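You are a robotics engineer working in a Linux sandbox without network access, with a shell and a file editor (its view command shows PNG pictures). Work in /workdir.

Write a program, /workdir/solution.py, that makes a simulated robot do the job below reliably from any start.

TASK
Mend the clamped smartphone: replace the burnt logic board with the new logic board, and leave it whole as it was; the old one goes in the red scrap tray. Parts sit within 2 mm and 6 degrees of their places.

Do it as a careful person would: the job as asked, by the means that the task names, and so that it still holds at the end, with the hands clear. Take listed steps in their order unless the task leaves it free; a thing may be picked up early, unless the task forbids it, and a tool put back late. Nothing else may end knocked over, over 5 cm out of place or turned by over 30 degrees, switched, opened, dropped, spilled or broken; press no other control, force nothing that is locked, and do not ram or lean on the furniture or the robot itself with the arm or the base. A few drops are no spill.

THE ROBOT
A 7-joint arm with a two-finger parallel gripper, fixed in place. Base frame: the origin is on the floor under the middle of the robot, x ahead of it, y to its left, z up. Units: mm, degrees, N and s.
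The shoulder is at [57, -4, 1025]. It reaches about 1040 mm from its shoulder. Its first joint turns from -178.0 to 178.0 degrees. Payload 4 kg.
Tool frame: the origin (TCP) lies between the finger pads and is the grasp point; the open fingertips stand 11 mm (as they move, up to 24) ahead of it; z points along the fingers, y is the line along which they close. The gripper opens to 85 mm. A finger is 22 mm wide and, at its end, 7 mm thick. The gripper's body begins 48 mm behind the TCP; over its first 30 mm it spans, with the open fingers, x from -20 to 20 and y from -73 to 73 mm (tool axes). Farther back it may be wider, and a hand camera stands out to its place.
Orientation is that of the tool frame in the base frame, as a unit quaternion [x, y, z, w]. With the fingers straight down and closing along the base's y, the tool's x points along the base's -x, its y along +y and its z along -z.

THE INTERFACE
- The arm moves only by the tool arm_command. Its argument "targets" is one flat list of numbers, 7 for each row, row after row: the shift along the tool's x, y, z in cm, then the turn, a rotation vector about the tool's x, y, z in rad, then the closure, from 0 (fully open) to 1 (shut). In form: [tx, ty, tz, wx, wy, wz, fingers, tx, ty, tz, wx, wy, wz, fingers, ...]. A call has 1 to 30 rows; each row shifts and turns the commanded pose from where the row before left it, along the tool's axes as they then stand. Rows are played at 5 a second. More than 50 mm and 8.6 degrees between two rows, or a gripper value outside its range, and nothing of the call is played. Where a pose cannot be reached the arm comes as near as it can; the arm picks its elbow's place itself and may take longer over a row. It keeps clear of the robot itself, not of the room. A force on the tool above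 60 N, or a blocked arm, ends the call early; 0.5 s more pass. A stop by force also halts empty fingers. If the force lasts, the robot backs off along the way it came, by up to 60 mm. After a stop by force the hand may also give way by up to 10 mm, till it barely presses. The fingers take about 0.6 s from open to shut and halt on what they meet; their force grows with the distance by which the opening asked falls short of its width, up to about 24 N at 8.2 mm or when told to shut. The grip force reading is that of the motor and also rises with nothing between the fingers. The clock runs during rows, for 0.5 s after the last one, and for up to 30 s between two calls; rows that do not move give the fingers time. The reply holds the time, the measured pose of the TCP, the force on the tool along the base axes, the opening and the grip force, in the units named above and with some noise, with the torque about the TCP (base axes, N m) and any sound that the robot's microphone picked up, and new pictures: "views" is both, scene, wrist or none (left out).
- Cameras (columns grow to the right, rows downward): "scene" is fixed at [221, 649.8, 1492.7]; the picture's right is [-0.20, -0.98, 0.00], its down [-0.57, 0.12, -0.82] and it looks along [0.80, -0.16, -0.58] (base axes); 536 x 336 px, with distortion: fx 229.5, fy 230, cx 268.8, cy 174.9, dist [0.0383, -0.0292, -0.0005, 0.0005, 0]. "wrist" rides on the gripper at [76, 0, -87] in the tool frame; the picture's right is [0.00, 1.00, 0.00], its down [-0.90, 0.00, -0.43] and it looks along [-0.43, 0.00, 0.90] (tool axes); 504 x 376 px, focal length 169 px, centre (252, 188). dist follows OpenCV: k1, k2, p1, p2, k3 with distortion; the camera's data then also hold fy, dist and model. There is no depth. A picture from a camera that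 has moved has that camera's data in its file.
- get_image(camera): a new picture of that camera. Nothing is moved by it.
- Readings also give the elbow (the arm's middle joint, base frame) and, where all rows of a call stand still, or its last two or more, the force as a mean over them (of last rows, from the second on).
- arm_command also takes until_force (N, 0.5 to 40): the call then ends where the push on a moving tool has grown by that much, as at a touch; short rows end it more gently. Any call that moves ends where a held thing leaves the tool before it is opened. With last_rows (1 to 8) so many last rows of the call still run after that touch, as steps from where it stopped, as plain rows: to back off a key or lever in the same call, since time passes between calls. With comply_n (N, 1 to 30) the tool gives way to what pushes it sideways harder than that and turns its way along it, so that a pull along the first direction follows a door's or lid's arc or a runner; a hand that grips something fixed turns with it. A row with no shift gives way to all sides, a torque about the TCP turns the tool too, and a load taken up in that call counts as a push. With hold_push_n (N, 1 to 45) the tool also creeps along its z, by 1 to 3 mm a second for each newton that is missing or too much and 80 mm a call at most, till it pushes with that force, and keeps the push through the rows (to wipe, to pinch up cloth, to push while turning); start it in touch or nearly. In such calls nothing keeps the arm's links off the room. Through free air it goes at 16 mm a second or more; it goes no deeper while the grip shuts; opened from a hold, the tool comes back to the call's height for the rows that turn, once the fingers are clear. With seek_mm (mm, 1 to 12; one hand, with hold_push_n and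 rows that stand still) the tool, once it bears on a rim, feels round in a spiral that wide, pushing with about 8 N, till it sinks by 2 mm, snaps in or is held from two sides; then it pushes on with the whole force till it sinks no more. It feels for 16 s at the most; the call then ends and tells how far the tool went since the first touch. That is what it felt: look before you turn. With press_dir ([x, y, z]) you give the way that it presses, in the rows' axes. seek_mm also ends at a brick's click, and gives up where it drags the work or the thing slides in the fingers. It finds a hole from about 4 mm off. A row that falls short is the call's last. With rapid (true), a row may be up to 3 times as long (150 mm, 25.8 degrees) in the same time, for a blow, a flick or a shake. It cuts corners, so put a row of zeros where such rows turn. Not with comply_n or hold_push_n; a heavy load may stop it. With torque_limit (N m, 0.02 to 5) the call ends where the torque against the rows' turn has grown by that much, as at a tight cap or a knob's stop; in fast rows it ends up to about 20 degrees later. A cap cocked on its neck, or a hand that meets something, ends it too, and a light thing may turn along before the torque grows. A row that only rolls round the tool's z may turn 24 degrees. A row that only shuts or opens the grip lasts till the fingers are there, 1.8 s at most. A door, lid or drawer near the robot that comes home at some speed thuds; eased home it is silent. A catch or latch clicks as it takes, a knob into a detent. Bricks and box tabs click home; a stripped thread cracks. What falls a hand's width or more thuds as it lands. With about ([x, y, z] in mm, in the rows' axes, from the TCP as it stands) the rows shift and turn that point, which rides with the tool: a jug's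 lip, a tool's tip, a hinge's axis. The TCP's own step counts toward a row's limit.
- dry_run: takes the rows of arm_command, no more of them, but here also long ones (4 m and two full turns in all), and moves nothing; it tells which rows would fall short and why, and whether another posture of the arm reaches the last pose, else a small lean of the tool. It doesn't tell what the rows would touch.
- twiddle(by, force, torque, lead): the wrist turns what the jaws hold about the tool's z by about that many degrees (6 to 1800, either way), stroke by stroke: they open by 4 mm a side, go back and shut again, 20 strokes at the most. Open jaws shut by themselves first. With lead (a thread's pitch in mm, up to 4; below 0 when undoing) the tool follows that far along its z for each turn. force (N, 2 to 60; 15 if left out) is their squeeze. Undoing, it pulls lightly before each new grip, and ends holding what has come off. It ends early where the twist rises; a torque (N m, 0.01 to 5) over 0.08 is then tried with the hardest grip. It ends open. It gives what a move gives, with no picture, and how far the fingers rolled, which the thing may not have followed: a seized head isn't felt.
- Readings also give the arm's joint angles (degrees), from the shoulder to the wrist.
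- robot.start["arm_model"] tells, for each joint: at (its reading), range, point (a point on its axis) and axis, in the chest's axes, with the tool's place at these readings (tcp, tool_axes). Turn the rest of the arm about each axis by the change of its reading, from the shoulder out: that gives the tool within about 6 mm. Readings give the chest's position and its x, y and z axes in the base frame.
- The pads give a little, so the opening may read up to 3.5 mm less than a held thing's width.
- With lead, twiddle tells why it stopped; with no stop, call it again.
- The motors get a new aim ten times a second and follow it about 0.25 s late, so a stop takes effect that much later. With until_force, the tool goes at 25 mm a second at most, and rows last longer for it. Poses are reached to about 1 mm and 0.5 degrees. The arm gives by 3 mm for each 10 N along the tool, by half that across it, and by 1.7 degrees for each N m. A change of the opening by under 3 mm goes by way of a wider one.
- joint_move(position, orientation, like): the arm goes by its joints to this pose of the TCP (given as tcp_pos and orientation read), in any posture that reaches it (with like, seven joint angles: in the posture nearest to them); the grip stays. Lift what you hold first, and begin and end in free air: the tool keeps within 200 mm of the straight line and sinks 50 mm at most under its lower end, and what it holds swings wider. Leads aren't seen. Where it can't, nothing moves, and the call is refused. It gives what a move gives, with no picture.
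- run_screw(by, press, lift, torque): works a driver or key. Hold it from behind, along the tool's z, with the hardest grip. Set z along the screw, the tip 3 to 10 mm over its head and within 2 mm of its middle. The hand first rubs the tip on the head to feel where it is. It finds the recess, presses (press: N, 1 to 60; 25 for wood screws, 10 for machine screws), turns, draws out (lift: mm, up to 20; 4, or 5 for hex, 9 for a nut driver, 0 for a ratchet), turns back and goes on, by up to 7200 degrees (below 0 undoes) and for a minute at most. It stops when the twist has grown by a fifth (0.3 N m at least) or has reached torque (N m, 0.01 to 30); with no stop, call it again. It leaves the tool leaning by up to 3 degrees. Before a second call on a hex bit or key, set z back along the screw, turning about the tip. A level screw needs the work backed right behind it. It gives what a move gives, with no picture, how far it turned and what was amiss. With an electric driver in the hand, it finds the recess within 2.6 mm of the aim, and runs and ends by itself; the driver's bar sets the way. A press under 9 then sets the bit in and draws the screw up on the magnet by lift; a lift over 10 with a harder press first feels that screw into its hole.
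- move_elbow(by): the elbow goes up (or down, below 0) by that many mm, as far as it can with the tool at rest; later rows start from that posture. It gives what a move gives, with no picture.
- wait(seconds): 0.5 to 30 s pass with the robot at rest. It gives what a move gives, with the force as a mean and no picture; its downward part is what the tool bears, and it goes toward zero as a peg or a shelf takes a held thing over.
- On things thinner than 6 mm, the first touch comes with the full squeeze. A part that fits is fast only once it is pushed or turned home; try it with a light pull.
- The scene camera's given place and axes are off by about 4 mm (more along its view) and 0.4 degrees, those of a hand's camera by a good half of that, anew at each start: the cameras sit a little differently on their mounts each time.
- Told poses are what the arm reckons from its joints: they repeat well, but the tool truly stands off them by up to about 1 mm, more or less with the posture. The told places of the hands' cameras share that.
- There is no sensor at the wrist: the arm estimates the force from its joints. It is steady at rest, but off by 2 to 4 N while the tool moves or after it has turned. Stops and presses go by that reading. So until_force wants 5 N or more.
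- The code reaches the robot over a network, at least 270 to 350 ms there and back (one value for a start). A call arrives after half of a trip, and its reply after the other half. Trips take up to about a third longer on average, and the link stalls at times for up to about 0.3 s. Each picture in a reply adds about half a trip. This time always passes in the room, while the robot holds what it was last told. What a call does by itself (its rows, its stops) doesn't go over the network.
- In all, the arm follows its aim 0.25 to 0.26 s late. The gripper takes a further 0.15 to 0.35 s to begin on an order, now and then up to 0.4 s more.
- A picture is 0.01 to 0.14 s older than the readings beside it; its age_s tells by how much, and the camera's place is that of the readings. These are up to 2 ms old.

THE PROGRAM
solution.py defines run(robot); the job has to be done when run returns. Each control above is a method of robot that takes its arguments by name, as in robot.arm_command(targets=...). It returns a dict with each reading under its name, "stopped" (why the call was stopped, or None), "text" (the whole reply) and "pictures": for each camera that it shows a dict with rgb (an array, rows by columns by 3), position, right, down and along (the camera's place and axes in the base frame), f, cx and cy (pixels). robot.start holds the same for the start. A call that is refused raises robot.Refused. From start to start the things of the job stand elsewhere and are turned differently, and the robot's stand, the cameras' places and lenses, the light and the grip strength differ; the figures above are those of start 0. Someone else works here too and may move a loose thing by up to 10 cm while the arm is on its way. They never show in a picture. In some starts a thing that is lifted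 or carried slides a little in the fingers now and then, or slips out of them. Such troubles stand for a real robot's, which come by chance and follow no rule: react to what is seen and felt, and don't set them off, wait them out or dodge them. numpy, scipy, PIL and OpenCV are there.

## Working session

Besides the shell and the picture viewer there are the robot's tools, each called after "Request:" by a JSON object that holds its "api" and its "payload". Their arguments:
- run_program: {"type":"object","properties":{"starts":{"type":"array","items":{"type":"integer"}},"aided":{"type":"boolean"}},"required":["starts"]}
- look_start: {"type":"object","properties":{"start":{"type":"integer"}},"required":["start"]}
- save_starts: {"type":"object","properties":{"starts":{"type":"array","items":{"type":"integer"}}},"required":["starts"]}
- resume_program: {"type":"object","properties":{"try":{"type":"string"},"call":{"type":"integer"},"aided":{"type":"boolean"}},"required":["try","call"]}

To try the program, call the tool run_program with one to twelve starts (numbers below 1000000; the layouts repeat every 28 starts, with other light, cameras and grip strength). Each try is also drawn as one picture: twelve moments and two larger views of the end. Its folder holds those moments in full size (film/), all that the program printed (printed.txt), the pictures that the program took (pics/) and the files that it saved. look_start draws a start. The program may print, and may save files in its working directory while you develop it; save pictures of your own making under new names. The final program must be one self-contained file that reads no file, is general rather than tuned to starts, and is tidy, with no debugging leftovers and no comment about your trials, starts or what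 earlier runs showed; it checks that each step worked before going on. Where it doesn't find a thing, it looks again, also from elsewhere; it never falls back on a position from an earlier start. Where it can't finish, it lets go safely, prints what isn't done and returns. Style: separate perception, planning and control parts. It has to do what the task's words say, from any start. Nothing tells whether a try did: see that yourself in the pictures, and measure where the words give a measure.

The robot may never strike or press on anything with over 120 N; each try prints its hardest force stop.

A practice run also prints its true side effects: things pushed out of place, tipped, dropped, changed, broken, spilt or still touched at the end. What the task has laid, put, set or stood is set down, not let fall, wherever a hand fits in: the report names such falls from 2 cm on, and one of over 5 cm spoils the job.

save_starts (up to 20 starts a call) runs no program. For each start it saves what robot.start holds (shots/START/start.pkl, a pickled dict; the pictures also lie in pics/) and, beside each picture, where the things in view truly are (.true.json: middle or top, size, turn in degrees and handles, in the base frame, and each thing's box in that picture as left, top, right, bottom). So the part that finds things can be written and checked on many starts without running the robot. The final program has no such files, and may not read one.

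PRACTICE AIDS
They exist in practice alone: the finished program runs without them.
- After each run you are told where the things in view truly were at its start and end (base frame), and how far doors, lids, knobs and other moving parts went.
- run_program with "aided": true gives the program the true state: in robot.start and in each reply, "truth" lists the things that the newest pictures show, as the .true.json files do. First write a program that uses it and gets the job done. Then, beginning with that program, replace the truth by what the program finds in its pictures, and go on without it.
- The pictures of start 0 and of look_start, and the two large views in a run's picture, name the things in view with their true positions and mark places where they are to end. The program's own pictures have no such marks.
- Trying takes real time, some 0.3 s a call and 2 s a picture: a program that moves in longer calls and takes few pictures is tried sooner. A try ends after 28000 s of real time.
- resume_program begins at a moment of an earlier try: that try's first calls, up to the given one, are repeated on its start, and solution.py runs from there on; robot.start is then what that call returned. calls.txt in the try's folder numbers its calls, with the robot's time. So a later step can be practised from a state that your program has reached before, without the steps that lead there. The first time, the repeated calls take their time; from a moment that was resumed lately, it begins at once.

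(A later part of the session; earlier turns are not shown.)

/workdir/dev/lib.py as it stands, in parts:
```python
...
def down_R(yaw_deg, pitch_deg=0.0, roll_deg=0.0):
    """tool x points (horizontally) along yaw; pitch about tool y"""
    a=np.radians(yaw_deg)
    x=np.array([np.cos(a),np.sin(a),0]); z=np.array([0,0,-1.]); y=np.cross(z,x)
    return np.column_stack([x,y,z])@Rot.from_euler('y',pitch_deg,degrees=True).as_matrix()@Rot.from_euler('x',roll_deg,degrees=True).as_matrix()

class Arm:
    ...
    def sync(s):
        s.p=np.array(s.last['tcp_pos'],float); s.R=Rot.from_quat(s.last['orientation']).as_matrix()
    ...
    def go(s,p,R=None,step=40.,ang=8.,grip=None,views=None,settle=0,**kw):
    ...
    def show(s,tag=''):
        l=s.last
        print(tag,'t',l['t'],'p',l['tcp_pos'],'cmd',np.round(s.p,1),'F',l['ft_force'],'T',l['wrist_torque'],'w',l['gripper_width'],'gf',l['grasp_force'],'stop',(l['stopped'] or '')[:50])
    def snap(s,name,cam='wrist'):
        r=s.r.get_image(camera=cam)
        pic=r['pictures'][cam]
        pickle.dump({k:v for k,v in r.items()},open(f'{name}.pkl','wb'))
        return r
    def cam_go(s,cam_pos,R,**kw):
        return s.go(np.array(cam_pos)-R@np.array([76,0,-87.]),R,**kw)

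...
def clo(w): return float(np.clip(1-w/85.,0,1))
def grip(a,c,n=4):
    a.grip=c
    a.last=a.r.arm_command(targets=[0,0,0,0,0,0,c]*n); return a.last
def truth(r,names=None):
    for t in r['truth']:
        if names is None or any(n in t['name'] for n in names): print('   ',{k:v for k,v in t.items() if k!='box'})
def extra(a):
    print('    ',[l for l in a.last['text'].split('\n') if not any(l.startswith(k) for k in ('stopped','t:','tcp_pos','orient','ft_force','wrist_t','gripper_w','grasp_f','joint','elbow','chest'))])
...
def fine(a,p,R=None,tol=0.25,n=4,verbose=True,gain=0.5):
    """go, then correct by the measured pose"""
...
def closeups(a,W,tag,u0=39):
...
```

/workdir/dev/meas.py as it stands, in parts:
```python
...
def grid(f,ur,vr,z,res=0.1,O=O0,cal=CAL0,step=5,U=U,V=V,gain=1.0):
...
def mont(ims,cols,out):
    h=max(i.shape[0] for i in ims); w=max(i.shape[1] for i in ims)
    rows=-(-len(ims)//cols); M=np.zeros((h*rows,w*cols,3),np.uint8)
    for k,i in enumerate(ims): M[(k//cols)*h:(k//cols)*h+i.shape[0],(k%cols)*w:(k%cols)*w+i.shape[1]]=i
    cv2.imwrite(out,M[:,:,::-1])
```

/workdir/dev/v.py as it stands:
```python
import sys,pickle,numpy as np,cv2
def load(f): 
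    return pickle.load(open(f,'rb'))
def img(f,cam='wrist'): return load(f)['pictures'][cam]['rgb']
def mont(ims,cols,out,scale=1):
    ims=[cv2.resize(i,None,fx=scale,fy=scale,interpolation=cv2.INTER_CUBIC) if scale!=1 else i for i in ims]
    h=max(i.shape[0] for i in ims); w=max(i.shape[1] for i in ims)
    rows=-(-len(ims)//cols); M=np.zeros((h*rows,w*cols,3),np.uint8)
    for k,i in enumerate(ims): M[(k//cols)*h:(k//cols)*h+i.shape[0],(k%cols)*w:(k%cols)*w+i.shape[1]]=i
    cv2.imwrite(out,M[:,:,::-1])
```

View /tmp/b.png

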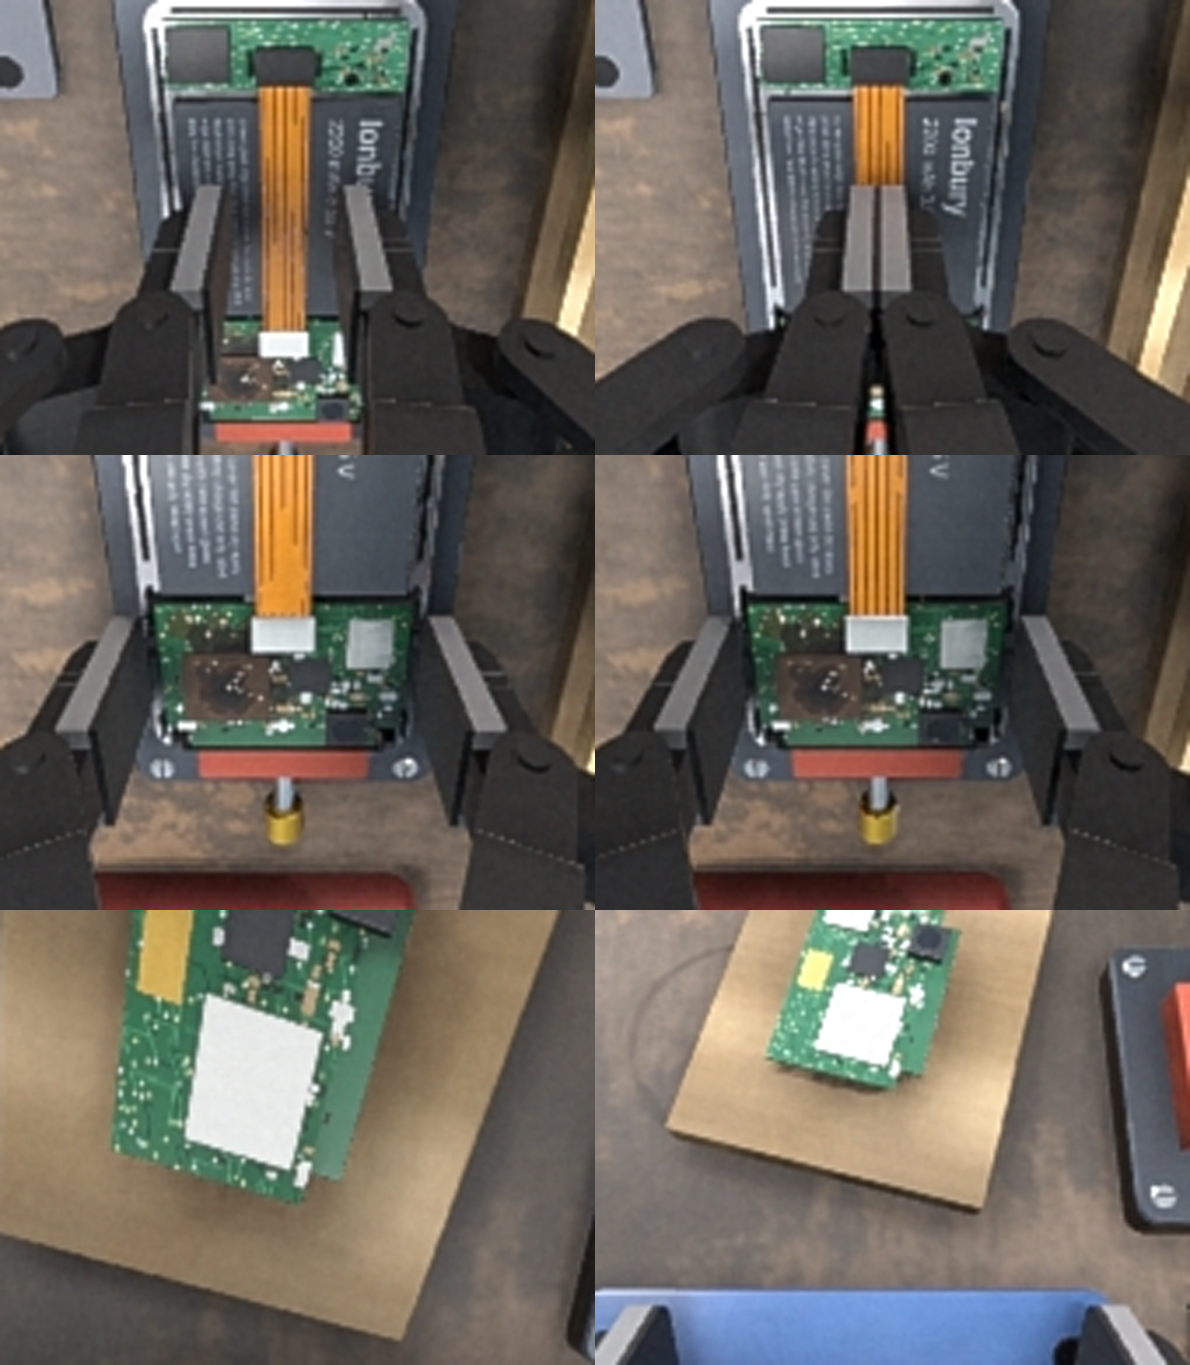

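```bash
cd /workdir; head -125 runs/008_start0/calls.txt | tail -14; cat > dev/e6.py <<'EOF'
def run(robot):
    a=Arm(robot)
    P=np.array([551.4,438.6,0])
    W=lambda u,v,z: P+U*u+V*v+Z*z
    N=['ribbon']
    R=down_R(135)
    a.go(a.p+Z*40)
    a.go(W(-10,0,840),R,grip=clo(17))
    fine(a,W(-10,-0.4,813),R)
    a.go(a.p-Z*15,step=1,until_force=5); a.show('battery'); 
    a.go(a.p-Z*1.0); a.show('press')
    for w in [13.5,10,7]:
        g0=a.grip
        a.last=robot.arm_command(targets=[x for g in np.linspace(g0,clo(w),6)[1:] for x in [0,0,0,0,0,0,float(g)]]+[0,0,0,0,0,0,clo(w)]*2); a.grip=clo(w); a.show(f'w{w}'); extra(a)
        r=a.snap(f'r{w}')
    if a.last['gripper_width']<9: return
    for i in range(4):
        a.go(a.p+Z*1.5,settle=2); a.show('pull'); extra(a)
    a.go(a.p+Z*20,step=4,until_force=10); a.show(); r=a.snap('r2'); truth(r,N)
EOF
cat dev/lib.py dev/e6.py > solution.py
```

```text
112 189.1 s arm_command
113 189.4 s get_image
114 190.7 s arm_command
115 193.9 s arm_command
116 195.2 s arm_command
117 196.2 s arm_command
118 197.3 s arm_command
119 198.3 s arm_command
120 199.4 s arm_command
121 202.2 s arm_command
122 203.2 s arm_command
123 203.6 s get_image
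124 206.2 s arm_command
125 206.6 s get_image
```

Request:
{"api": "resume_program", "payload": {"try": "runs/007_start0", "call": 113, "aided": true}}

```text
start 0: the program ran to its end; ended at 214 s after 15 calls; force stops 0; side effects: pb flex is still touched; picture: runs/009_start0/film.png
truly, at the start (base frame, mm): new logic board middle [463.0, 555.0, 779.0], turned -60.0 degrees; back shell middle [551.0, 439.0, 784.0], turned -45.0 degrees; red scrap tray top [662.0, 306.0, 764.0], turned -45.0 degrees
truly, at the end (base frame, mm): new logic board middle [463.0, 555.0, 779.0], turned -60.0 degrees; ribbon connector middle [544.0, 446.0, 784.0], turned -45.0 degrees; board guard middle [459.0, 418.0, 762.0], turned -45.0 degrees; back shell middle [388.0, 487.0, 764.0], turned -45.0 degrees; burnt logic board middle [579.0, 411.0, 782.0], turned -45.0 degrees; red scrap tray top [662.0, 306.0, 764.0], turned -45.0 degrees; ribbed rest middle [634.0, 493.0, 768.0], turned -45.0 degrees; small block rest middle [463.0, 555.0, 768.0], turned -60.0 degrees; data cable USB plug middle [590.0, 617.0, 764.0], turned -45.0 degrees; red scrap tray middle [662.0, 306.0, 769.0], turned -45.0 degrees; soldering iron cord middle [664.0, 596.0, 765.0]; sim tray middle [578.0, 714.0, 761.0], turned -124.0 degrees; soldering station middle [652.0, 707.0, 783.0], turned -45.0 degrees; soldering iron middle [831.0, 528.0, 785.0], turned 45.0 degrees; iron rest middle [824.0, 520.0, 776.0], turned -45.0 degrees; soldering station dial middle [613.0, 743.0, 780.0], turned to 0.0 degrees (shut 0.0, open 140.0)
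truly, parts that move: soldering station dial turns from 0 (shut) to 140 (open) degrees: 0 at the start, 0 to 0 on the way, 0 at the end
   fine [ 0.9 -1.3 -0.4] [ 0.19  0.17 -0.23]
   fine [ 0.4 -0.3  0.1] [ 0.19  0.17 -0.23]
   fine [ 0.4 -0.4  0. ] [ 0.19  0.17 -0.23]
   fine [ 0.4 -0.4  0. ] [ 0.19  0.17 -0.23]
battery t 201.9 p [543.6, 445.0, 808.2] cmd [543.6 445.  808.2] F [1.5, -2.8, 3.9] T [0.39, 0.14, 0.06] w 17.3 gf 0.0 stop stopped in row 7: the force on the tool changed by
press t 203.0 p [543.7, 445.1, 808.1] cmd [543.6 445.  807.2] F [1.5, -3.3, 4.9] T [0.45, 0.15, 0.05] w 17.3 gf 0.0 stop 
w13.5 t 206.3 p [544.3, 445.2, 808.4] cmd [543.6 445.  807.2] F [0.2, -0.8, 4.7] T [0.14, -0.01, -0.01] w 13.3 gf 1.1 stop 
     ['mean force: [1.31, -1.33, 4.36]']
w10 t 209.8 p [544.2, 445.2, 808.7] cmd [543.6 445.  807.2] F [2.3, -1.7, 3.7] T [0.22, 0.25, -0.03] w 9.7 gf 0.1 stop 
     ['mean force: [1.01, -1.42, 4.89]']
w7 t 213.3 p [544.7, 445.3, 808.9] cmd [543.6 445.  807.2] F [0.7, -0.5, 5.7] T [0.27, -0.24, 0.07] w 7.6 gf 1.5 stop 
     ['mean force: [1.15, -1.23, 4.47]']
```

```bash
cd /workdir; python3 - <<'EOF'
exec(open('dev/v.py').read())
d='runs/009_start0/'
mont([img(d+f'{n}.pkl')[150:270,215:290] for n in ['r13.5','r10','r7']]+[img('runs/008_start0/r1.pkl')[150:270,215:290]],4,'/tmp/b.png',5)
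exec(open('dev/meas.py').read())
d='runs/008_start0/'
mont([grid(d+f'{n}.pkl',(-60,40),(-12,12),z,res=0.0667) for n,z in [('d4',785),('c1',785),('c2',785),('c3',785)]],1,'/tmp/a.png')
EOF
```

```text
(no output)
```

View /tmp/b.png

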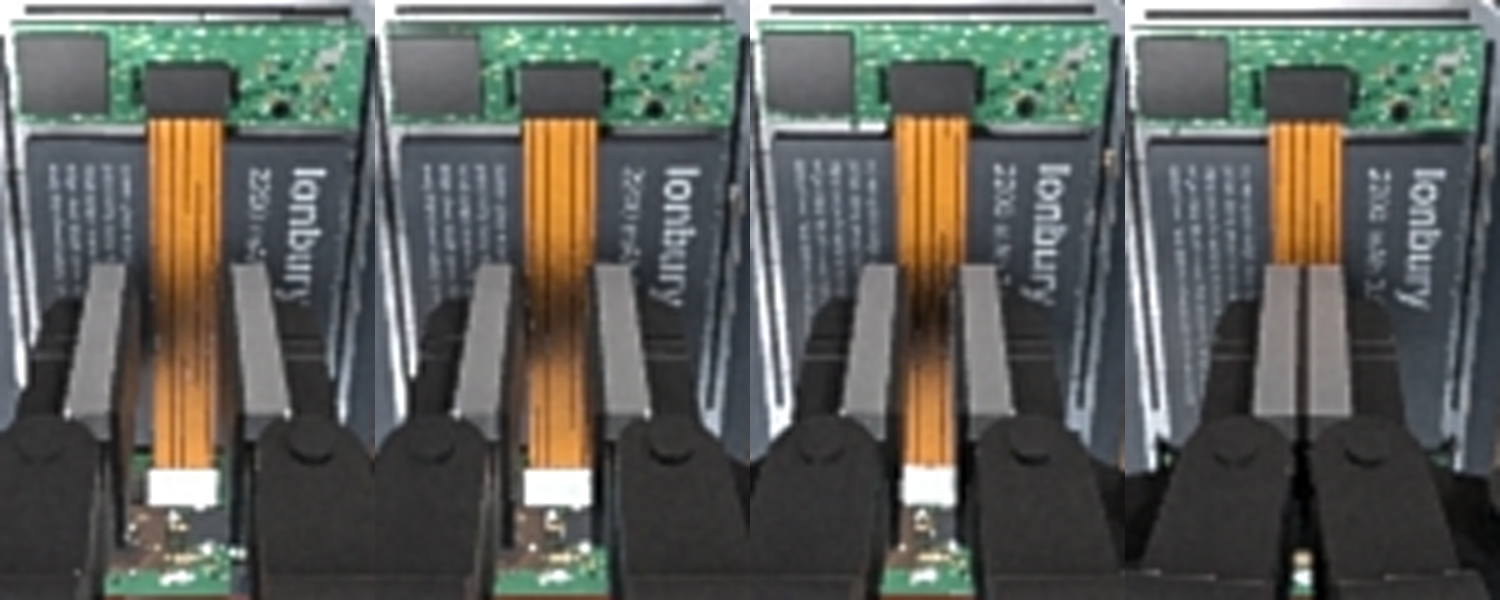

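View /tmp/a.png

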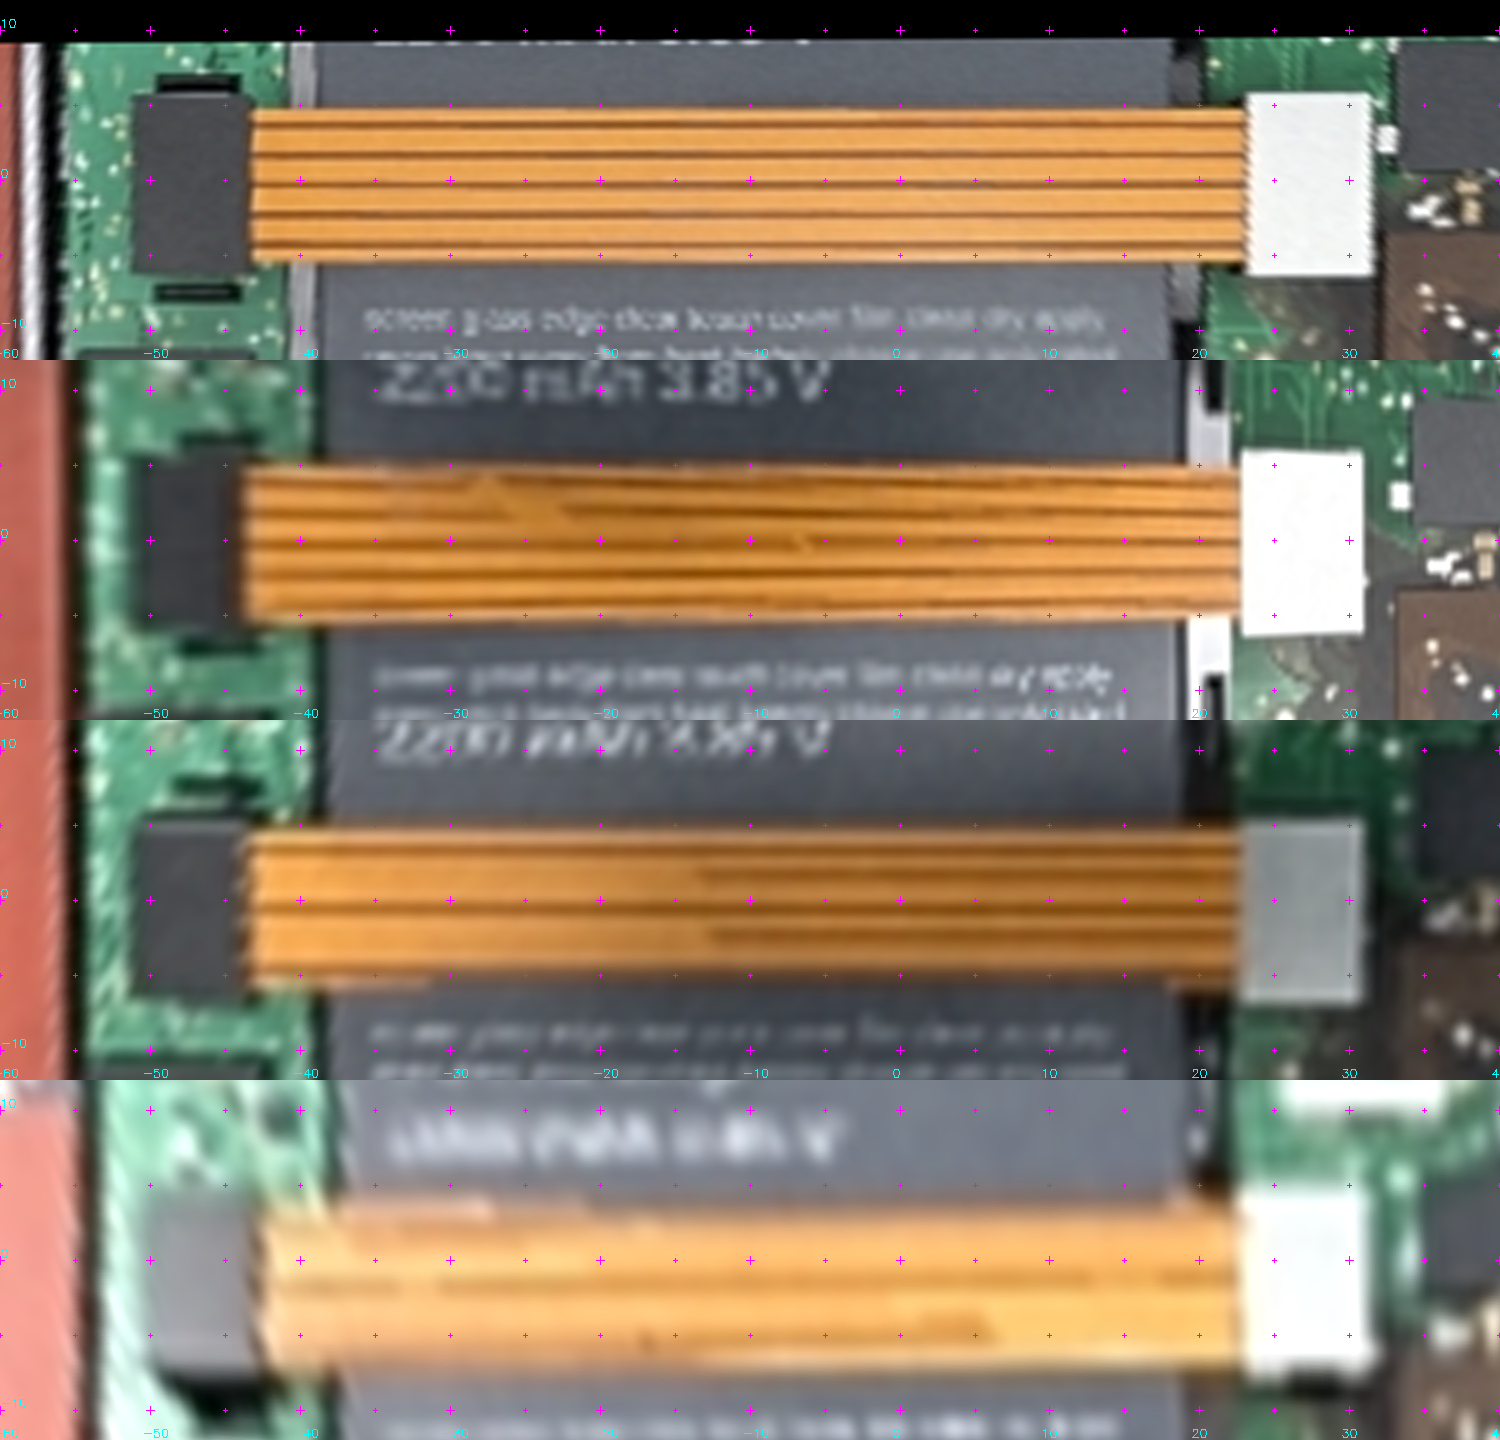

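```bash
cd /workdir; cat >> dev/lib.py <<'EOF'
def squeeze(a,w,n=5,hold=2):
    g0=a.grip
    a.last=a.r.arm_command(targets=[x for g in np.linspace(g0,clo(w),n+1)[1:] for x in [0,0,0,0,0,0,float(g)]]+[0,0,0,0,0,0,clo(w)]*hold); a.grip=clo(w)
def tip(w): return 11.8+np.sqrt(57.15**2-(37.6-(85.3-w)/2)**2)-43.04
def probe(a,tag,p,R,w,depth=12):
    a.go(a.p*[1,1,0]+Z*(p[2]+tip(w)+15)); a.go(p+Z*(tip(w)+15),R,grip=clo(w),settle=2)
    fine(a,p+Z*(tip(w)+2),R,n=2,verbose=False)
    a.go(a.p-Z*depth,step=1,until_force=5); a.show(tag); print('      tip z',round(a.last['tcp_pos'][2]-tip(a.last['gripper_width']),2))
EOF
cat > dev/e6.py <<'EOF'
def run(robot):
    a=Arm(robot)
    P=np.array([551.4,438.6,0])
    W=lambda u,v,z: P+U*u+V*v+Z*z
    N=['ribbon']
    R=down_R(135)
    a.go(a.p+Z*40)
    probe(a,'battery',W(-10,-0.4,786),R,24)
    probe(a,'strip',W(-10,-0.4,786),R,4)
    probe(a,'silver top',W(27,-0.4,787),R,4)
    probe(a,'silver sides',W(31,-0.4,787),R,16)
    probe(a,'black sides',W(-51,-0.4,787),R,16)
    probe(a,'rim',W(38.4,-0.4,784),R,55)
    R=down_R(45)
    probe(a,'lengthwise',W(-10,-0.4,787),R,85); a.snap('r0')
    a.go(a.p+Z*1.3)
    squeeze(a,77); a.show('gripped'); a.snap('r1')
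    if a.last['gripper_width']<80: return
    for i in range(4):
        a.go(a.p+Z*1.5,settle=2); a.show('pull'); extra(a)
    a.go(a.p+Z*20,step=4,until_force=10); a.show(); r=a.snap('r2'); truth(r,N)
EOF
cat dev/lib.py dev/e6.py > solution.py
```

```text
(no output)
```

Request:
{"api": "resume_program", "payload": {"try": "runs/007_start0", "call": 113, "aided": true}}

```text
start 0: the program ran to its end; ended at 261 s after 47 calls; force stops 0; side effects: pb flex is still touched; picture: runs/010_start0/film.png
truly, at the start (base frame, mm): new logic board middle [463.0, 555.0, 779.0], turned -60.0 degrees; back shell middle [551.0, 439.0, 784.0], turned -45.0 degrees; red scrap tray top [662.0, 306.0, 764.0], turned -45.0 degrees
truly, at the end (base frame, mm): new logic board middle [463.0, 555.0, 779.0], turned -60.0 degrees; ribbon connector middle [544.0, 446.0, 784.0], turned -45.0 degrees; board guard middle [459.0, 418.0, 762.0], turned -45.0 degrees; back shell middle [388.0, 487.0, 764.0], turned -45.0 degrees; burnt logic board middle [579.0, 411.0, 782.0], turned -45.0 degrees; red scrap tray top [662.0, 306.0, 764.0], turned -45.0 degrees; ribbed rest middle [634.0, 493.0, 768.0], turned -45.0 degrees; small block rest middle [463.0, 555.0, 768.0], turned -60.0 degrees; data cable USB plug middle [590.0, 617.0, 764.0], turned -45.0 degrees; red scrap tray middle [662.0, 306.0, 769.0], turned -45.0 degrees; soldering iron cord middle [664.0, 596.0, 765.0]; sim tray middle [578.0, 714.0, 761.0], turned -124.0 degrees; soldering station middle [652.0, 707.0, 783.0], turned -45.0 degrees; soldering iron middle [831.0, 528.0, 785.0], turned 45.0 degrees; iron rest middle [824.0, 520.0, 776.0], turned -45.0 degrees; soldering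 station dial middle [613.0, 743.0, 780.0], turned to 0.0 degrees (shut 0.0, open 140.0)
truly, parts that move: soldering station dial turns from 0 (shut) to 140 (open) degrees: 0 at the start, 0 to 0 on the way, 0 at the end
battery t 201.1 p [544.0, 445.9, 808.0] cmd [544.  445.9 808. ] F [-1.5, -2.3, 0.9] T [0.18, -0.2, 0.11] w 23.8 gf 0.0 stop stopped in row 8: the force on the tool changed by
      tip z 782.5
strip t 209.7 p [544.8, 445.9, 809.1] cmd [544.8 445.9 809.1] F [1.4, 0.2, -0.3] T [-0.05, 0.12, 0.01] w 2.5 gf 0.8 stop stopped in row 10: the force on the tool changed b
      tip z 783.32
silver top t 218.3 p [570.4, 419.6, 809.4] cmd [570.4 419.6 809.4] F [-2.9, 1.9, 2.1] T [-0.37, -0.45, 0.02] w 3.2 gf 0.2 stop stopped in row 10: the force on the tool changed b
      tip z 783.59
silver sides t 226.9 p [572.8, 416.2, 808.1] cmd [572.8 416.2 808.1] F [0.9, 1.1, 2.8] T [-0.13, 0.26, -0.01] w 16.6 gf 0.2 stop stopped in row 11: the force on the tool changed b
      tip z 782.28
black sides t 236.3 p [515.2, 474.5, 808.8] cmd [515.2 474.5 808.8] F [1.2, -0.1, -0.1] T [0.0, 0.2, 0.05] w 15.8 gf 0.3 stop stopped in row 11: the force on the tool changed b
      tip z 782.96
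rim t 245.8 p [577.9, 412.1, 799.6] cmd [577.9 412.1 799.6] F [-0.3, -0.5, 1.6] T [-0.09, 0.1, 0.04] w 55.1 gf 0.7 stop stopped in row 12: the force on the tool changed b
      tip z 778.31
lengthwise t 256.5 p [544.0, 445.3, 795.2] cmd [544.  445.3 795.2] F [-0.9, -2.0, 3.0] T [0.24, -0.16, 0.04] w 85.3 gf 0.4 stop stopped in row 9: the force on the tool changed by
      tip z 783.4
gripped t 260.7 p [544.1, 445.7, 799.0] cmd [544.  445.3 796.5] F [1.2, -1.1, 5.1] T [0.15, 0.04, 0.13] w 78.1 gf 0.4 stop
```

```bash
cd /workdir; python3 - <<'EOF'
s=open('dev/lib.py').read()
s=s.replace("def tip(w): return 11.8+np.sqrt(57.15**2-(37.6-(85.3-w)/2)**2)-43.04","def tip(w): return float(np.interp(w,[0,10,24,36,48,58,70,78,85.3],[24.9,25.2,24.8,23.9,22.3,20.3,17.3,14.7,11.8]))")
open('dev/lib.py','w').write(s)
EOF
cat > dev/e6.py <<'EOF'
def run(robot):
    a=Arm(robot)
    P=np.array([551.4,438.6,0])
    W=lambda u,v,z: P+U*u+V*v+Z*z
    N=['ribbon']
    R=down_R(135)
    a.go(a.p+Z*40)
    def pull():
        for i in range(4):
            a.go(a.p+Z*1.5,settle=2); a.show('pull'); extra(a)
        a.go(a.p+Z*20,step=4,until_force=10); a.show(); r=a.snap('r2'); truth(r,N)
    probe(a,'battery',W(-10,-0.4,786),R,15)
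    a.go(a.p-Z*5,settle=2); a.show('pressed')
    a.grip=clo(7); grip(a,clo(7)); a.show('closed'); a.snap('r0')
    if a.last['gripper_width']>9:
        a.go(a.p+Z*4); a.show(); pull(); return
    grip(a,clo(16))
    for pitch in [12]:
        R=down_R(135,-pitch)
        # low corner of the finger
        c=R@np.array([11,0,tip(16)]); print('corner',c@U,c[2])
        p=W(23.5,-0.4,786)-c
        a.go(a.p+Z*15); a.go(p+Z*10,R); fine(a,p,R,n=2)
        a.go(a.p-Z*10,step=1,until_force=5); a.show('corner'); print('corner z',a.last['tcp_pos'][2]+c[2]); a.snap('r1')
        grip(a,clo(8)); a.show('closed'); a.snap('r3')
        if a.last['gripper_width']>10:
            pull(); return
EOF
cat dev/lib.py dev/e6.py > solution.py
```

```text
(no output)
```

Request:
{"api": "resume_program", "payload": {"try": "runs/007_start0", "call": 113, "aided": true}}

```text
start 0: the program ran to its end; ended at 228 s after 26 calls; force stops 0; side effects: pb flex is still touched; picture: runs/011_start0/film.png
truly, at the start (base frame, mm): new logic board middle [463.0, 555.0, 779.0], turned -60.0 degrees; back shell middle [551.0, 439.0, 784.0], turned -45.0 degrees; red scrap tray top [662.0, 306.0, 764.0], turned -45.0 degrees
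truly, at the end (base frame, mm): new logic board middle [463.0, 555.0, 779.0], turned -60.0 degrees; ribbon connector middle [543.0, 446.0, 809.0], turned -45.0 degrees; board guard middle [459.0, 418.0, 762.0], turned -45.0 degrees; back shell middle [388.0, 487.0, 764.0], turned -45.0 degrees; burnt logic board middle [579.0, 411.0, 782.0], turned -45.0 degrees; red scrap tray top [662.0, 306.0, 764.0], turned -45.0 degrees; ribbed rest middle [634.0, 493.0, 768.0], turned -45.0 degrees; red scrap tray middle [662.0, 306.0, 769.0], turned -45.0 degrees; small block rest middle [463.0, 555.0, 768.0], turned -60.0 degrees; data cable USB plug middle [590.0, 617.0, 764.0], turned -45.0 degrees; soldering iron cord middle [664.0, 596.0, 765.0]; soldering iron middle [831.0, 528.0, 785.0], turned 45.0 degrees; iron rest middle [824.0, 520.0, 776.0], turned -45.0 degrees; soldering station middle [652.0, 707.0, 783.0], turned -45.0 degrees; sim tray middle [578.0, 714.0, 761.0], turned -124.0 degrees; soldering station dial middle [613.0, 743.0, 780.0], turned to 0.0 degrees (shut 0.0, open 140.0)
truly, parts that move: soldering station dial turns from 0 (shut) to 140 (open) degrees: 0 at the start, 0 to 0 on the way, 0 at the end
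battery t 200.8 p [543.8, 445.3, 808.1] cmd [543.8 445.3 808.1] F [-2.0, -2.0, 1.3] T [0.15, -0.27, 0.13] w 14.4 gf 0.0 stop stopped in row 7: the force on the tool changed by
      tip z 783.03
pressed t 202.3 p [543.9, 445.4, 808.1] cmd [543.8 445.3 803.1] F [-3.0, -4.7, 8.1] T [0.2, -0.12, 0.12] w 14.8 gf 0.5 stop 
closed t 204.3 p [544.5, 446.2, 808.8] cmd [543.8 445.3 803.1] F [-1.3, -4.4, 7.8] T [0.31, -0.02, 0.03] w 6.1 gf 1.6 stop 
corner -5.555891003604512 -26.768665691647172
   fine [ 0.7 -0.7  0.4] [-0.19 -0.11  0.18]
   fine [0.5 0.3 0.3] [-0.33 -0.17  0.17]
corner t 215.5 p [571.6, 417.2, 808.4] cmd [571.6 417.2 808.4] F [1.8, -0.6, 1.6] T [-0.09, 0.41, -0.08] w 15.8 gf 0.1 stop stopped in row 9: the force on the tool changed by
corner z 781.6313343083528
closed t 218.6 p [572.2, 418.1, 808.5] cmd [571.6 417.2 808.4] F [0.5, 1.9, 0.5] T [-0.35, 0.07, -0.04] w 11.9 gf 9.1 stop 
pull t 220.6 p [572.2, 418.1, 808.8] cmd [571.6 417.2 809.9] F [0.8, 1.8, -1.0] T [-0.34, 0.15, -0.05] w 11.9 gf 9.6 stop 
     ['mean force: [0.67, 1.62, -0.75]']
pull t 222.0 p [572.3, 418.2, 811.1] cmd [571.6 417.2 811.4] F [1.3, -1.4, -0.3] T [0.03, 0.23, 0.01] w 11.9 gf 9.6 stop 
     ['mean force: [1.42, -0.78, -0.63]', 'heard: pop']
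pull t 223.5 p [572.3, 418.3, 813.1] cmd [571.6 417.2 812.9] F [1.7, -0.3, -1.2] T [-0.16, 0.28, -0.03] w 11.9 gf 9.9 stop 
     ['mean force: [1.64, -0.2, -1.27]']
pull t 224.9 p [572.2, 417.9, 814.0] cmd [571.6 417.2 814.4] F [1.3, -1.0, -1.3] T [-0.03, 0.17, -0.01] w 11.9 gf 9.6 stop 
     ['mean force: [1.29, -0.77, -1.41]']
 t 226.8 p [571.6, 417.8, 834.7] cmd [571.6 417.2 834.4] F [0.9, 0.7, 0.9] T [0.01, 0.12, -0.13] w 11.9 gf 9.6 stop 
    {'name': 'ribbon connector', 'centre': [543.0, 446.0, 809.0], 'size': [82.0, 12.0, 3.0], 'yaw': -45.0, 'tilt': 0, 'foot_top_z': [807.0, 811.0]}
```

```bash
cd /workdir; tail -1 runs/011_start0/calls.txt; cat > dev/e7.py <<'EOF'
def run(robot):
    a=Arm(robot); a.grip=clo(8)
    P=np.array([551.4,438.6,0])
    W=lambda u,v,z: P+U*u+V*v+Z*z
    N=['ribbon','logic']
    a.go(a.p+U*45-V*80); a.show()
    a.go(a.p-Z*35,step=10); a.go(a.p-Z*25,step=2,until_force=5); a.show('down'); r=a.snap('r0'); truth(r,N)
    grip(a,clo(18)); a.go(a.p+Z*70); grip(a,0); a.show()
    closeups(a,W,'c')
    a.cam_go(W(-30,-8,875),down_R(45,-12),settle=1); r=a.snap('c4'); truth(r,N)
    R=down_R(135)
    probe(a,'rim',W(38.4,-0.4,784),R,55.5)
    a.go(a.p+Z*0.8); a.show(); a.snap('b0')
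    grip(a,clo(45)); a.show('gripped'); extra(a); a.snap('b1')
    if not 50<a.last['gripper_width']<52: return
    for i in range(3):
        a.go(a.p+Z*1.5,settle=2); a.show('pull'); extra(a)
    a.go(a.p+Z*30,step=4,until_force=10); a.show(); r=a.snap('b2'); truth(r,N)
    if a.last['stopped']: return
    a.go(W(172,-15,830)); a.show()
    a.go(W(172,-15,770),step=3,until_force=6); a.show('down'); extra(a)
    grip(a,clo(58)); a.sync(); a.go(a.p+Z*70); grip(a,0); a.show()
    a.go(W(60,0,860))
    closeups(a,W,'d')
    a.cam_go(W(0,0,930),down_R(45,25),settle=1); r=a.snap('d4'); truth(r,N)
EOF
cat dev/lib.py dev/e7.py > solution.py
```

```text
139 227.3 s get_image
```

Request:
{"api": "resume_program", "payload": {"try": "runs/011_start0", "call": 139, "aided": true}}

```text
start 0: the program ran to its end; ended at 339 s after 66 calls; force stops 0; side effects: none; picture: runs/012_start0/film.png
truly, at the start (base frame, mm): new logic board middle [463.0, 555.0, 779.0], turned -60.0 degrees; back shell middle [551.0, 439.0, 784.0], turned -45.0 degrees; red scrap tray top [662.0, 306.0, 764.0], turned -45.0 degrees
truly, at the end (base frame, mm): new logic board middle [463.0, 555.0, 779.0], turned -60.0 degrees; ribbon connector middle [519.0, 359.0, 761.0], turned -45.0 degrees; board guard middle [459.0, 418.0, 762.0], turned -45.0 degrees; back shell middle [388.0, 487.0, 764.0], turned -45.0 degrees; burnt logic board middle [663.0, 306.0, 767.0], turned -45.0 degrees; red scrap tray top [662.0, 306.0, 764.0], turned -45.0 degrees; ribbed rest middle [634.0, 493.0, 768.0], turned -45.0 degrees; small block rest middle [463.0, 555.0, 768.0], turned -60.0 degrees; red scrap tray middle [662.0, 306.0, 769.0], turned -45.0 degrees; data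 cable USB plug middle [590.0, 617.0, 764.0], turned -45.0 degrees; soldering iron cord middle [664.0, 596.0, 765.0]; soldering iron middle [831.0, 528.0, 785.0], turned 45.0 degrees; sim tray middle [578.0, 714.0, 761.0], turned -124.0 degrees; soldering station middle [652.0, 707.0, 783.0], turned -45.0 degrees; iron rest middle [824.0, 520.0, 776.0], turned -45.0 degrees; soldering station dial middle [613.0, 743.0, 780.0], turned to 0.0 degrees (shut 0.0, open 140.0)
truly, parts that move: soldering station dial turns from 0 (shut) to 140 (open) degrees: 0 at the start, 0 to 0 on the way, 0 at the end
5, -0.2, 3.2] T [-0.03, -0.34, 0.09] w 56.2 gf 0.0 stop 
gripped t 287.1 p [578.7, 412.1, 801.0] cmd [578.4 411.8 800.2] F [-1.2, 0.9, 3.0] T [-0.23, -0.1, 0.07] w 50.8 gf 13.7 stop 
     ['mean force: [-1.64, 0.83, 2.54]']
pull t 289.1 p [578.4, 411.7, 801.9] cmd [578.4 411.8 801.7] F [-1.3, 1.4, -0.3] T [-0.21, -0.19, 0.01] w 50.8 gf 13.9 stop 
     ['mean force: [-1.13, 1.3, 0.27]']
pull t 290.5 p [578.4, 411.6, 803.1] cmd [578.4 411.8 803.2] F [-2.0, 2.0, 0.0] T [-0.29, -0.21, -0.04] w 50.8 gf 13.7 stop 
     ['mean force: [-1.98, 1.86, 0.01]']
pull t 292.0 p [578.2, 411.5, 804.9] cmd [578.4 411.8 804.7] F [-0.3, 0.9, -1.2] T [-0.06, 0.06, -0.06] w 50.8 gf 14.3 stop 
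     ['mean force: [-0.81, 0.96, -1.1]']
 t 294.4 p [578.3, 411.3, 834.7] cmd [578.4 411.8 834.7] F [-0.6, -0.4, -1.4] T [0.09, -0.15, -0.01] w 50.8 gf 13.7 stop 
    {'name': 'new logic board', 'centre': [463.0, 555.0, 779.0], 'size': [36.0, 51.0, 5.0], 'yaw': -60.0, 'tilt': 0, 'foot_top_z': [776.0, 781.0]}
    {'name': 'ribbon connector', 'centre': [519.0, 359.0, 761.0], 'size': [82.0, 12.0, 3.0], 'yaw': -45.0, 'tilt': 0, 'foot_top_z': [760.0, 763.0]}
    {'name': 'burnt logic board', 'centre': [579.0, 410.0, 815.0], 'size': [36.0, 51.0, 5.0], 'yaw': -45.0, 'tilt': 0, 'foot_top_z': [813.0, 818.0]}
 t 297.4 p [661.8, 306.9, 828.6] cmd [662.4 306.4 830. ] F [-0.2, -1.8, 2.2] T [0.33, 0.0, -0.05] w 50.8 gf 14.0 stop 
down t 301.5 p [661.9, 307.2, 785.3] cmd [661.9 307.2 785.3] F [0.9, 0.2, 2.1] T [-0.09, 0.05, 0.04] w 50.8 gf 14.1 stop stopped in row 16: the force on the tool changed b
     []
 t 307.6 p [662.2, 306.1, 855.6] cmd [661.9 306.  855.3] F [-1.8, 0.7, -0.9] T [-0.1, -0.44, 0.04] w 85.3 gf 0.1 stop 
 t 315.0 p [508.2, 339.8, 805.6] cmd [508.  340.  805.7] F [0.7, 0.5, 1.8] T [-0.04, 0.06, 0.0] w 85.3 gf 0.0 stop 
 t 321.5 p [506.9, 482.5, 806.1] cmd [506.5 483.5 805.7] F [1.0, 0.2, 0.2] T [-0.2, 0.04, -0.05] w 85.3 gf 0.1 stop 
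 t 334.1 p [516.9, 348.8, 781.0] cmd [517.2 349.3 780.8] F [-0.5, 1.7, -0.8] T [-0.27, 0.0, 0.01] w 85.3 gf 0.0 stop 
    {'name': 'new logic board', 'centre': [463.0, 555.0, 779.0], 'size': [36.0, 51.0, 5.0], 'yaw': -60.0, 'tilt': 0, 'foot_top_z': [776.0, 781.0]}
    {'name': 'ribbon connector', 'centre': [519.0, 359.0, 761.0], 'size': [82.0, 12.0, 3.0], 'yaw': -45.0, 'tilt': 0, 'foot_top_z': [760.0, 763.0]}
    {'name': 'burnt logic board', 'centre': [663.0, 306.0, 767.0], 'size': [36.0, 51.0, 5.0], 'yaw': -45.0, 'tilt': 0, 'foot_top_z': [764.0, 769.0]}
```

```bash
cd /workdir; grep -v "'name'" runs/012_start0/printed.txt | cut -c1-170 | head -12; grep -n "" runs/012_start0/calls.txt | sed -n '165,180p' | tr '\n' ';'; python3 - <<'EOF'
exec(open('dev/meas.py').read())
d='runs/012_start0/'
mont([grid(d+f'{n}.pkl',(12,64),(-32,32),z) for n,z in [('d0',779.5),('d1',779.5),('d2',779.5),('c1',781.7),('c2',781.7),('b1',781.7)]],3,'/tmp/a.png')
exec(open('dev/v.py').read())
mont([img(d+'d3.pkl')[90:200,190:320],img(d+'c3.pkl')[90:200,190:320],img(d+'r0.pkl')[130:280,190:320],img(d+'b2.pkl')[170:280,190:320]],2,'/tmp/b.png',4.5)
EOF
```

```text
 t 229.7 p [548.0, 330.1, 833.7] cmd [547.  329.1 833.9] F [0.0, 0.4, 0.9] T [0.06, 0.0, -0.01] w 11.9 gf 9.7 stop 
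down t 234.1 p [547.4, 330.3, 786.5] cmd [547.4 330.3 786.5] F [-2.0, 1.8, 1.4] T [-0.3, -0.19, -0.13] w 11.9 gf 10.2 stop stopped in row 9: the force on the tool changed
 t 241.1 p [547.1, 329.4, 856.1] cmd [547.4 330.3 856.5] F [-0.1, 0.3, -1.2] T [-0.08, 0.02, -0.13] w 85.0 gf 0.0 stop 
 t 247.6 p [508.2, 339.4, 805.2] cmd [508.  340.  805.7] F [0.0, -1.2, 1.8] T [0.13, 0.13, -0.24] w 85.0 gf 0.1 stop 
 t 254.5 p [505.9, 482.7, 805.6] cmd [506.5 483.5 805.7] F [1.9, -0.8, 0.8] T [0.08, 0.33, -0.35] w 85.0 gf 0.0 stop 
 t 267.2 p [517.2, 348.1, 781.0] cmd [517.2 349.3 780.8] F [-0.2, -0.2, -1.3] T [-0.11, 0.16, -0.27] w 85.0 gf 0.0 stop 
rim t 283.6 p [578.4, 411.8, 799.4] cmd [578.4 411.8 799.4] F [-1.8, -0.2, 4.4] T [0.03, -0.22, 0.08] w 56.2 gf 0.1 stop stopped in row 10: the force on the tool changed 
      tip z 778.74
 t 284.7 p [578.6, 412.1, 800.4] cmd [578.4 411.8 800.2] F [-2.5, -0.2, 3.2] T [-0.03, -0.34, 0.09] w 56.2 gf 0.0 stop 
gripped t 287.1 p [578.7, 412.1, 801.0] cmd [578.4 411.8 800.2] F [-1.2, 0.9, 3.0] T [-0.23, -0.1, 0.07] w 50.8 gf 13.7 stop 
     ['mean force: [-1.64, 0.83, 2.54]']
pull t 289.1 p [578.4, 411.7, 801.9] cmd [578.4 411.8 801.7] F [-1.3, 1.4, -0.3] T [-0.21, -0.19, 0.01] w 50.8 gf 13.9 stop 
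165:165 272.6 s get_image;166:166 273.8 s arm_command;167:167 277.5 s arm_command;168:168 278.7 s arm_command;169:169 279.8 s arm_command;170:170 280.8 s arm_command;171:171 283.6 s arm_command;172:172 284.7 s arm_command;173:173 285.0 s get_image;174:174 287.1 s arm_command;175:175 287.4 s get_image;176:176 289.1 s arm_command;177:177 290.5 s arm_command;178:178 292.0 s arm_command;179:179 294.4 s arm_command;180:180 294.8 s get_image;
```

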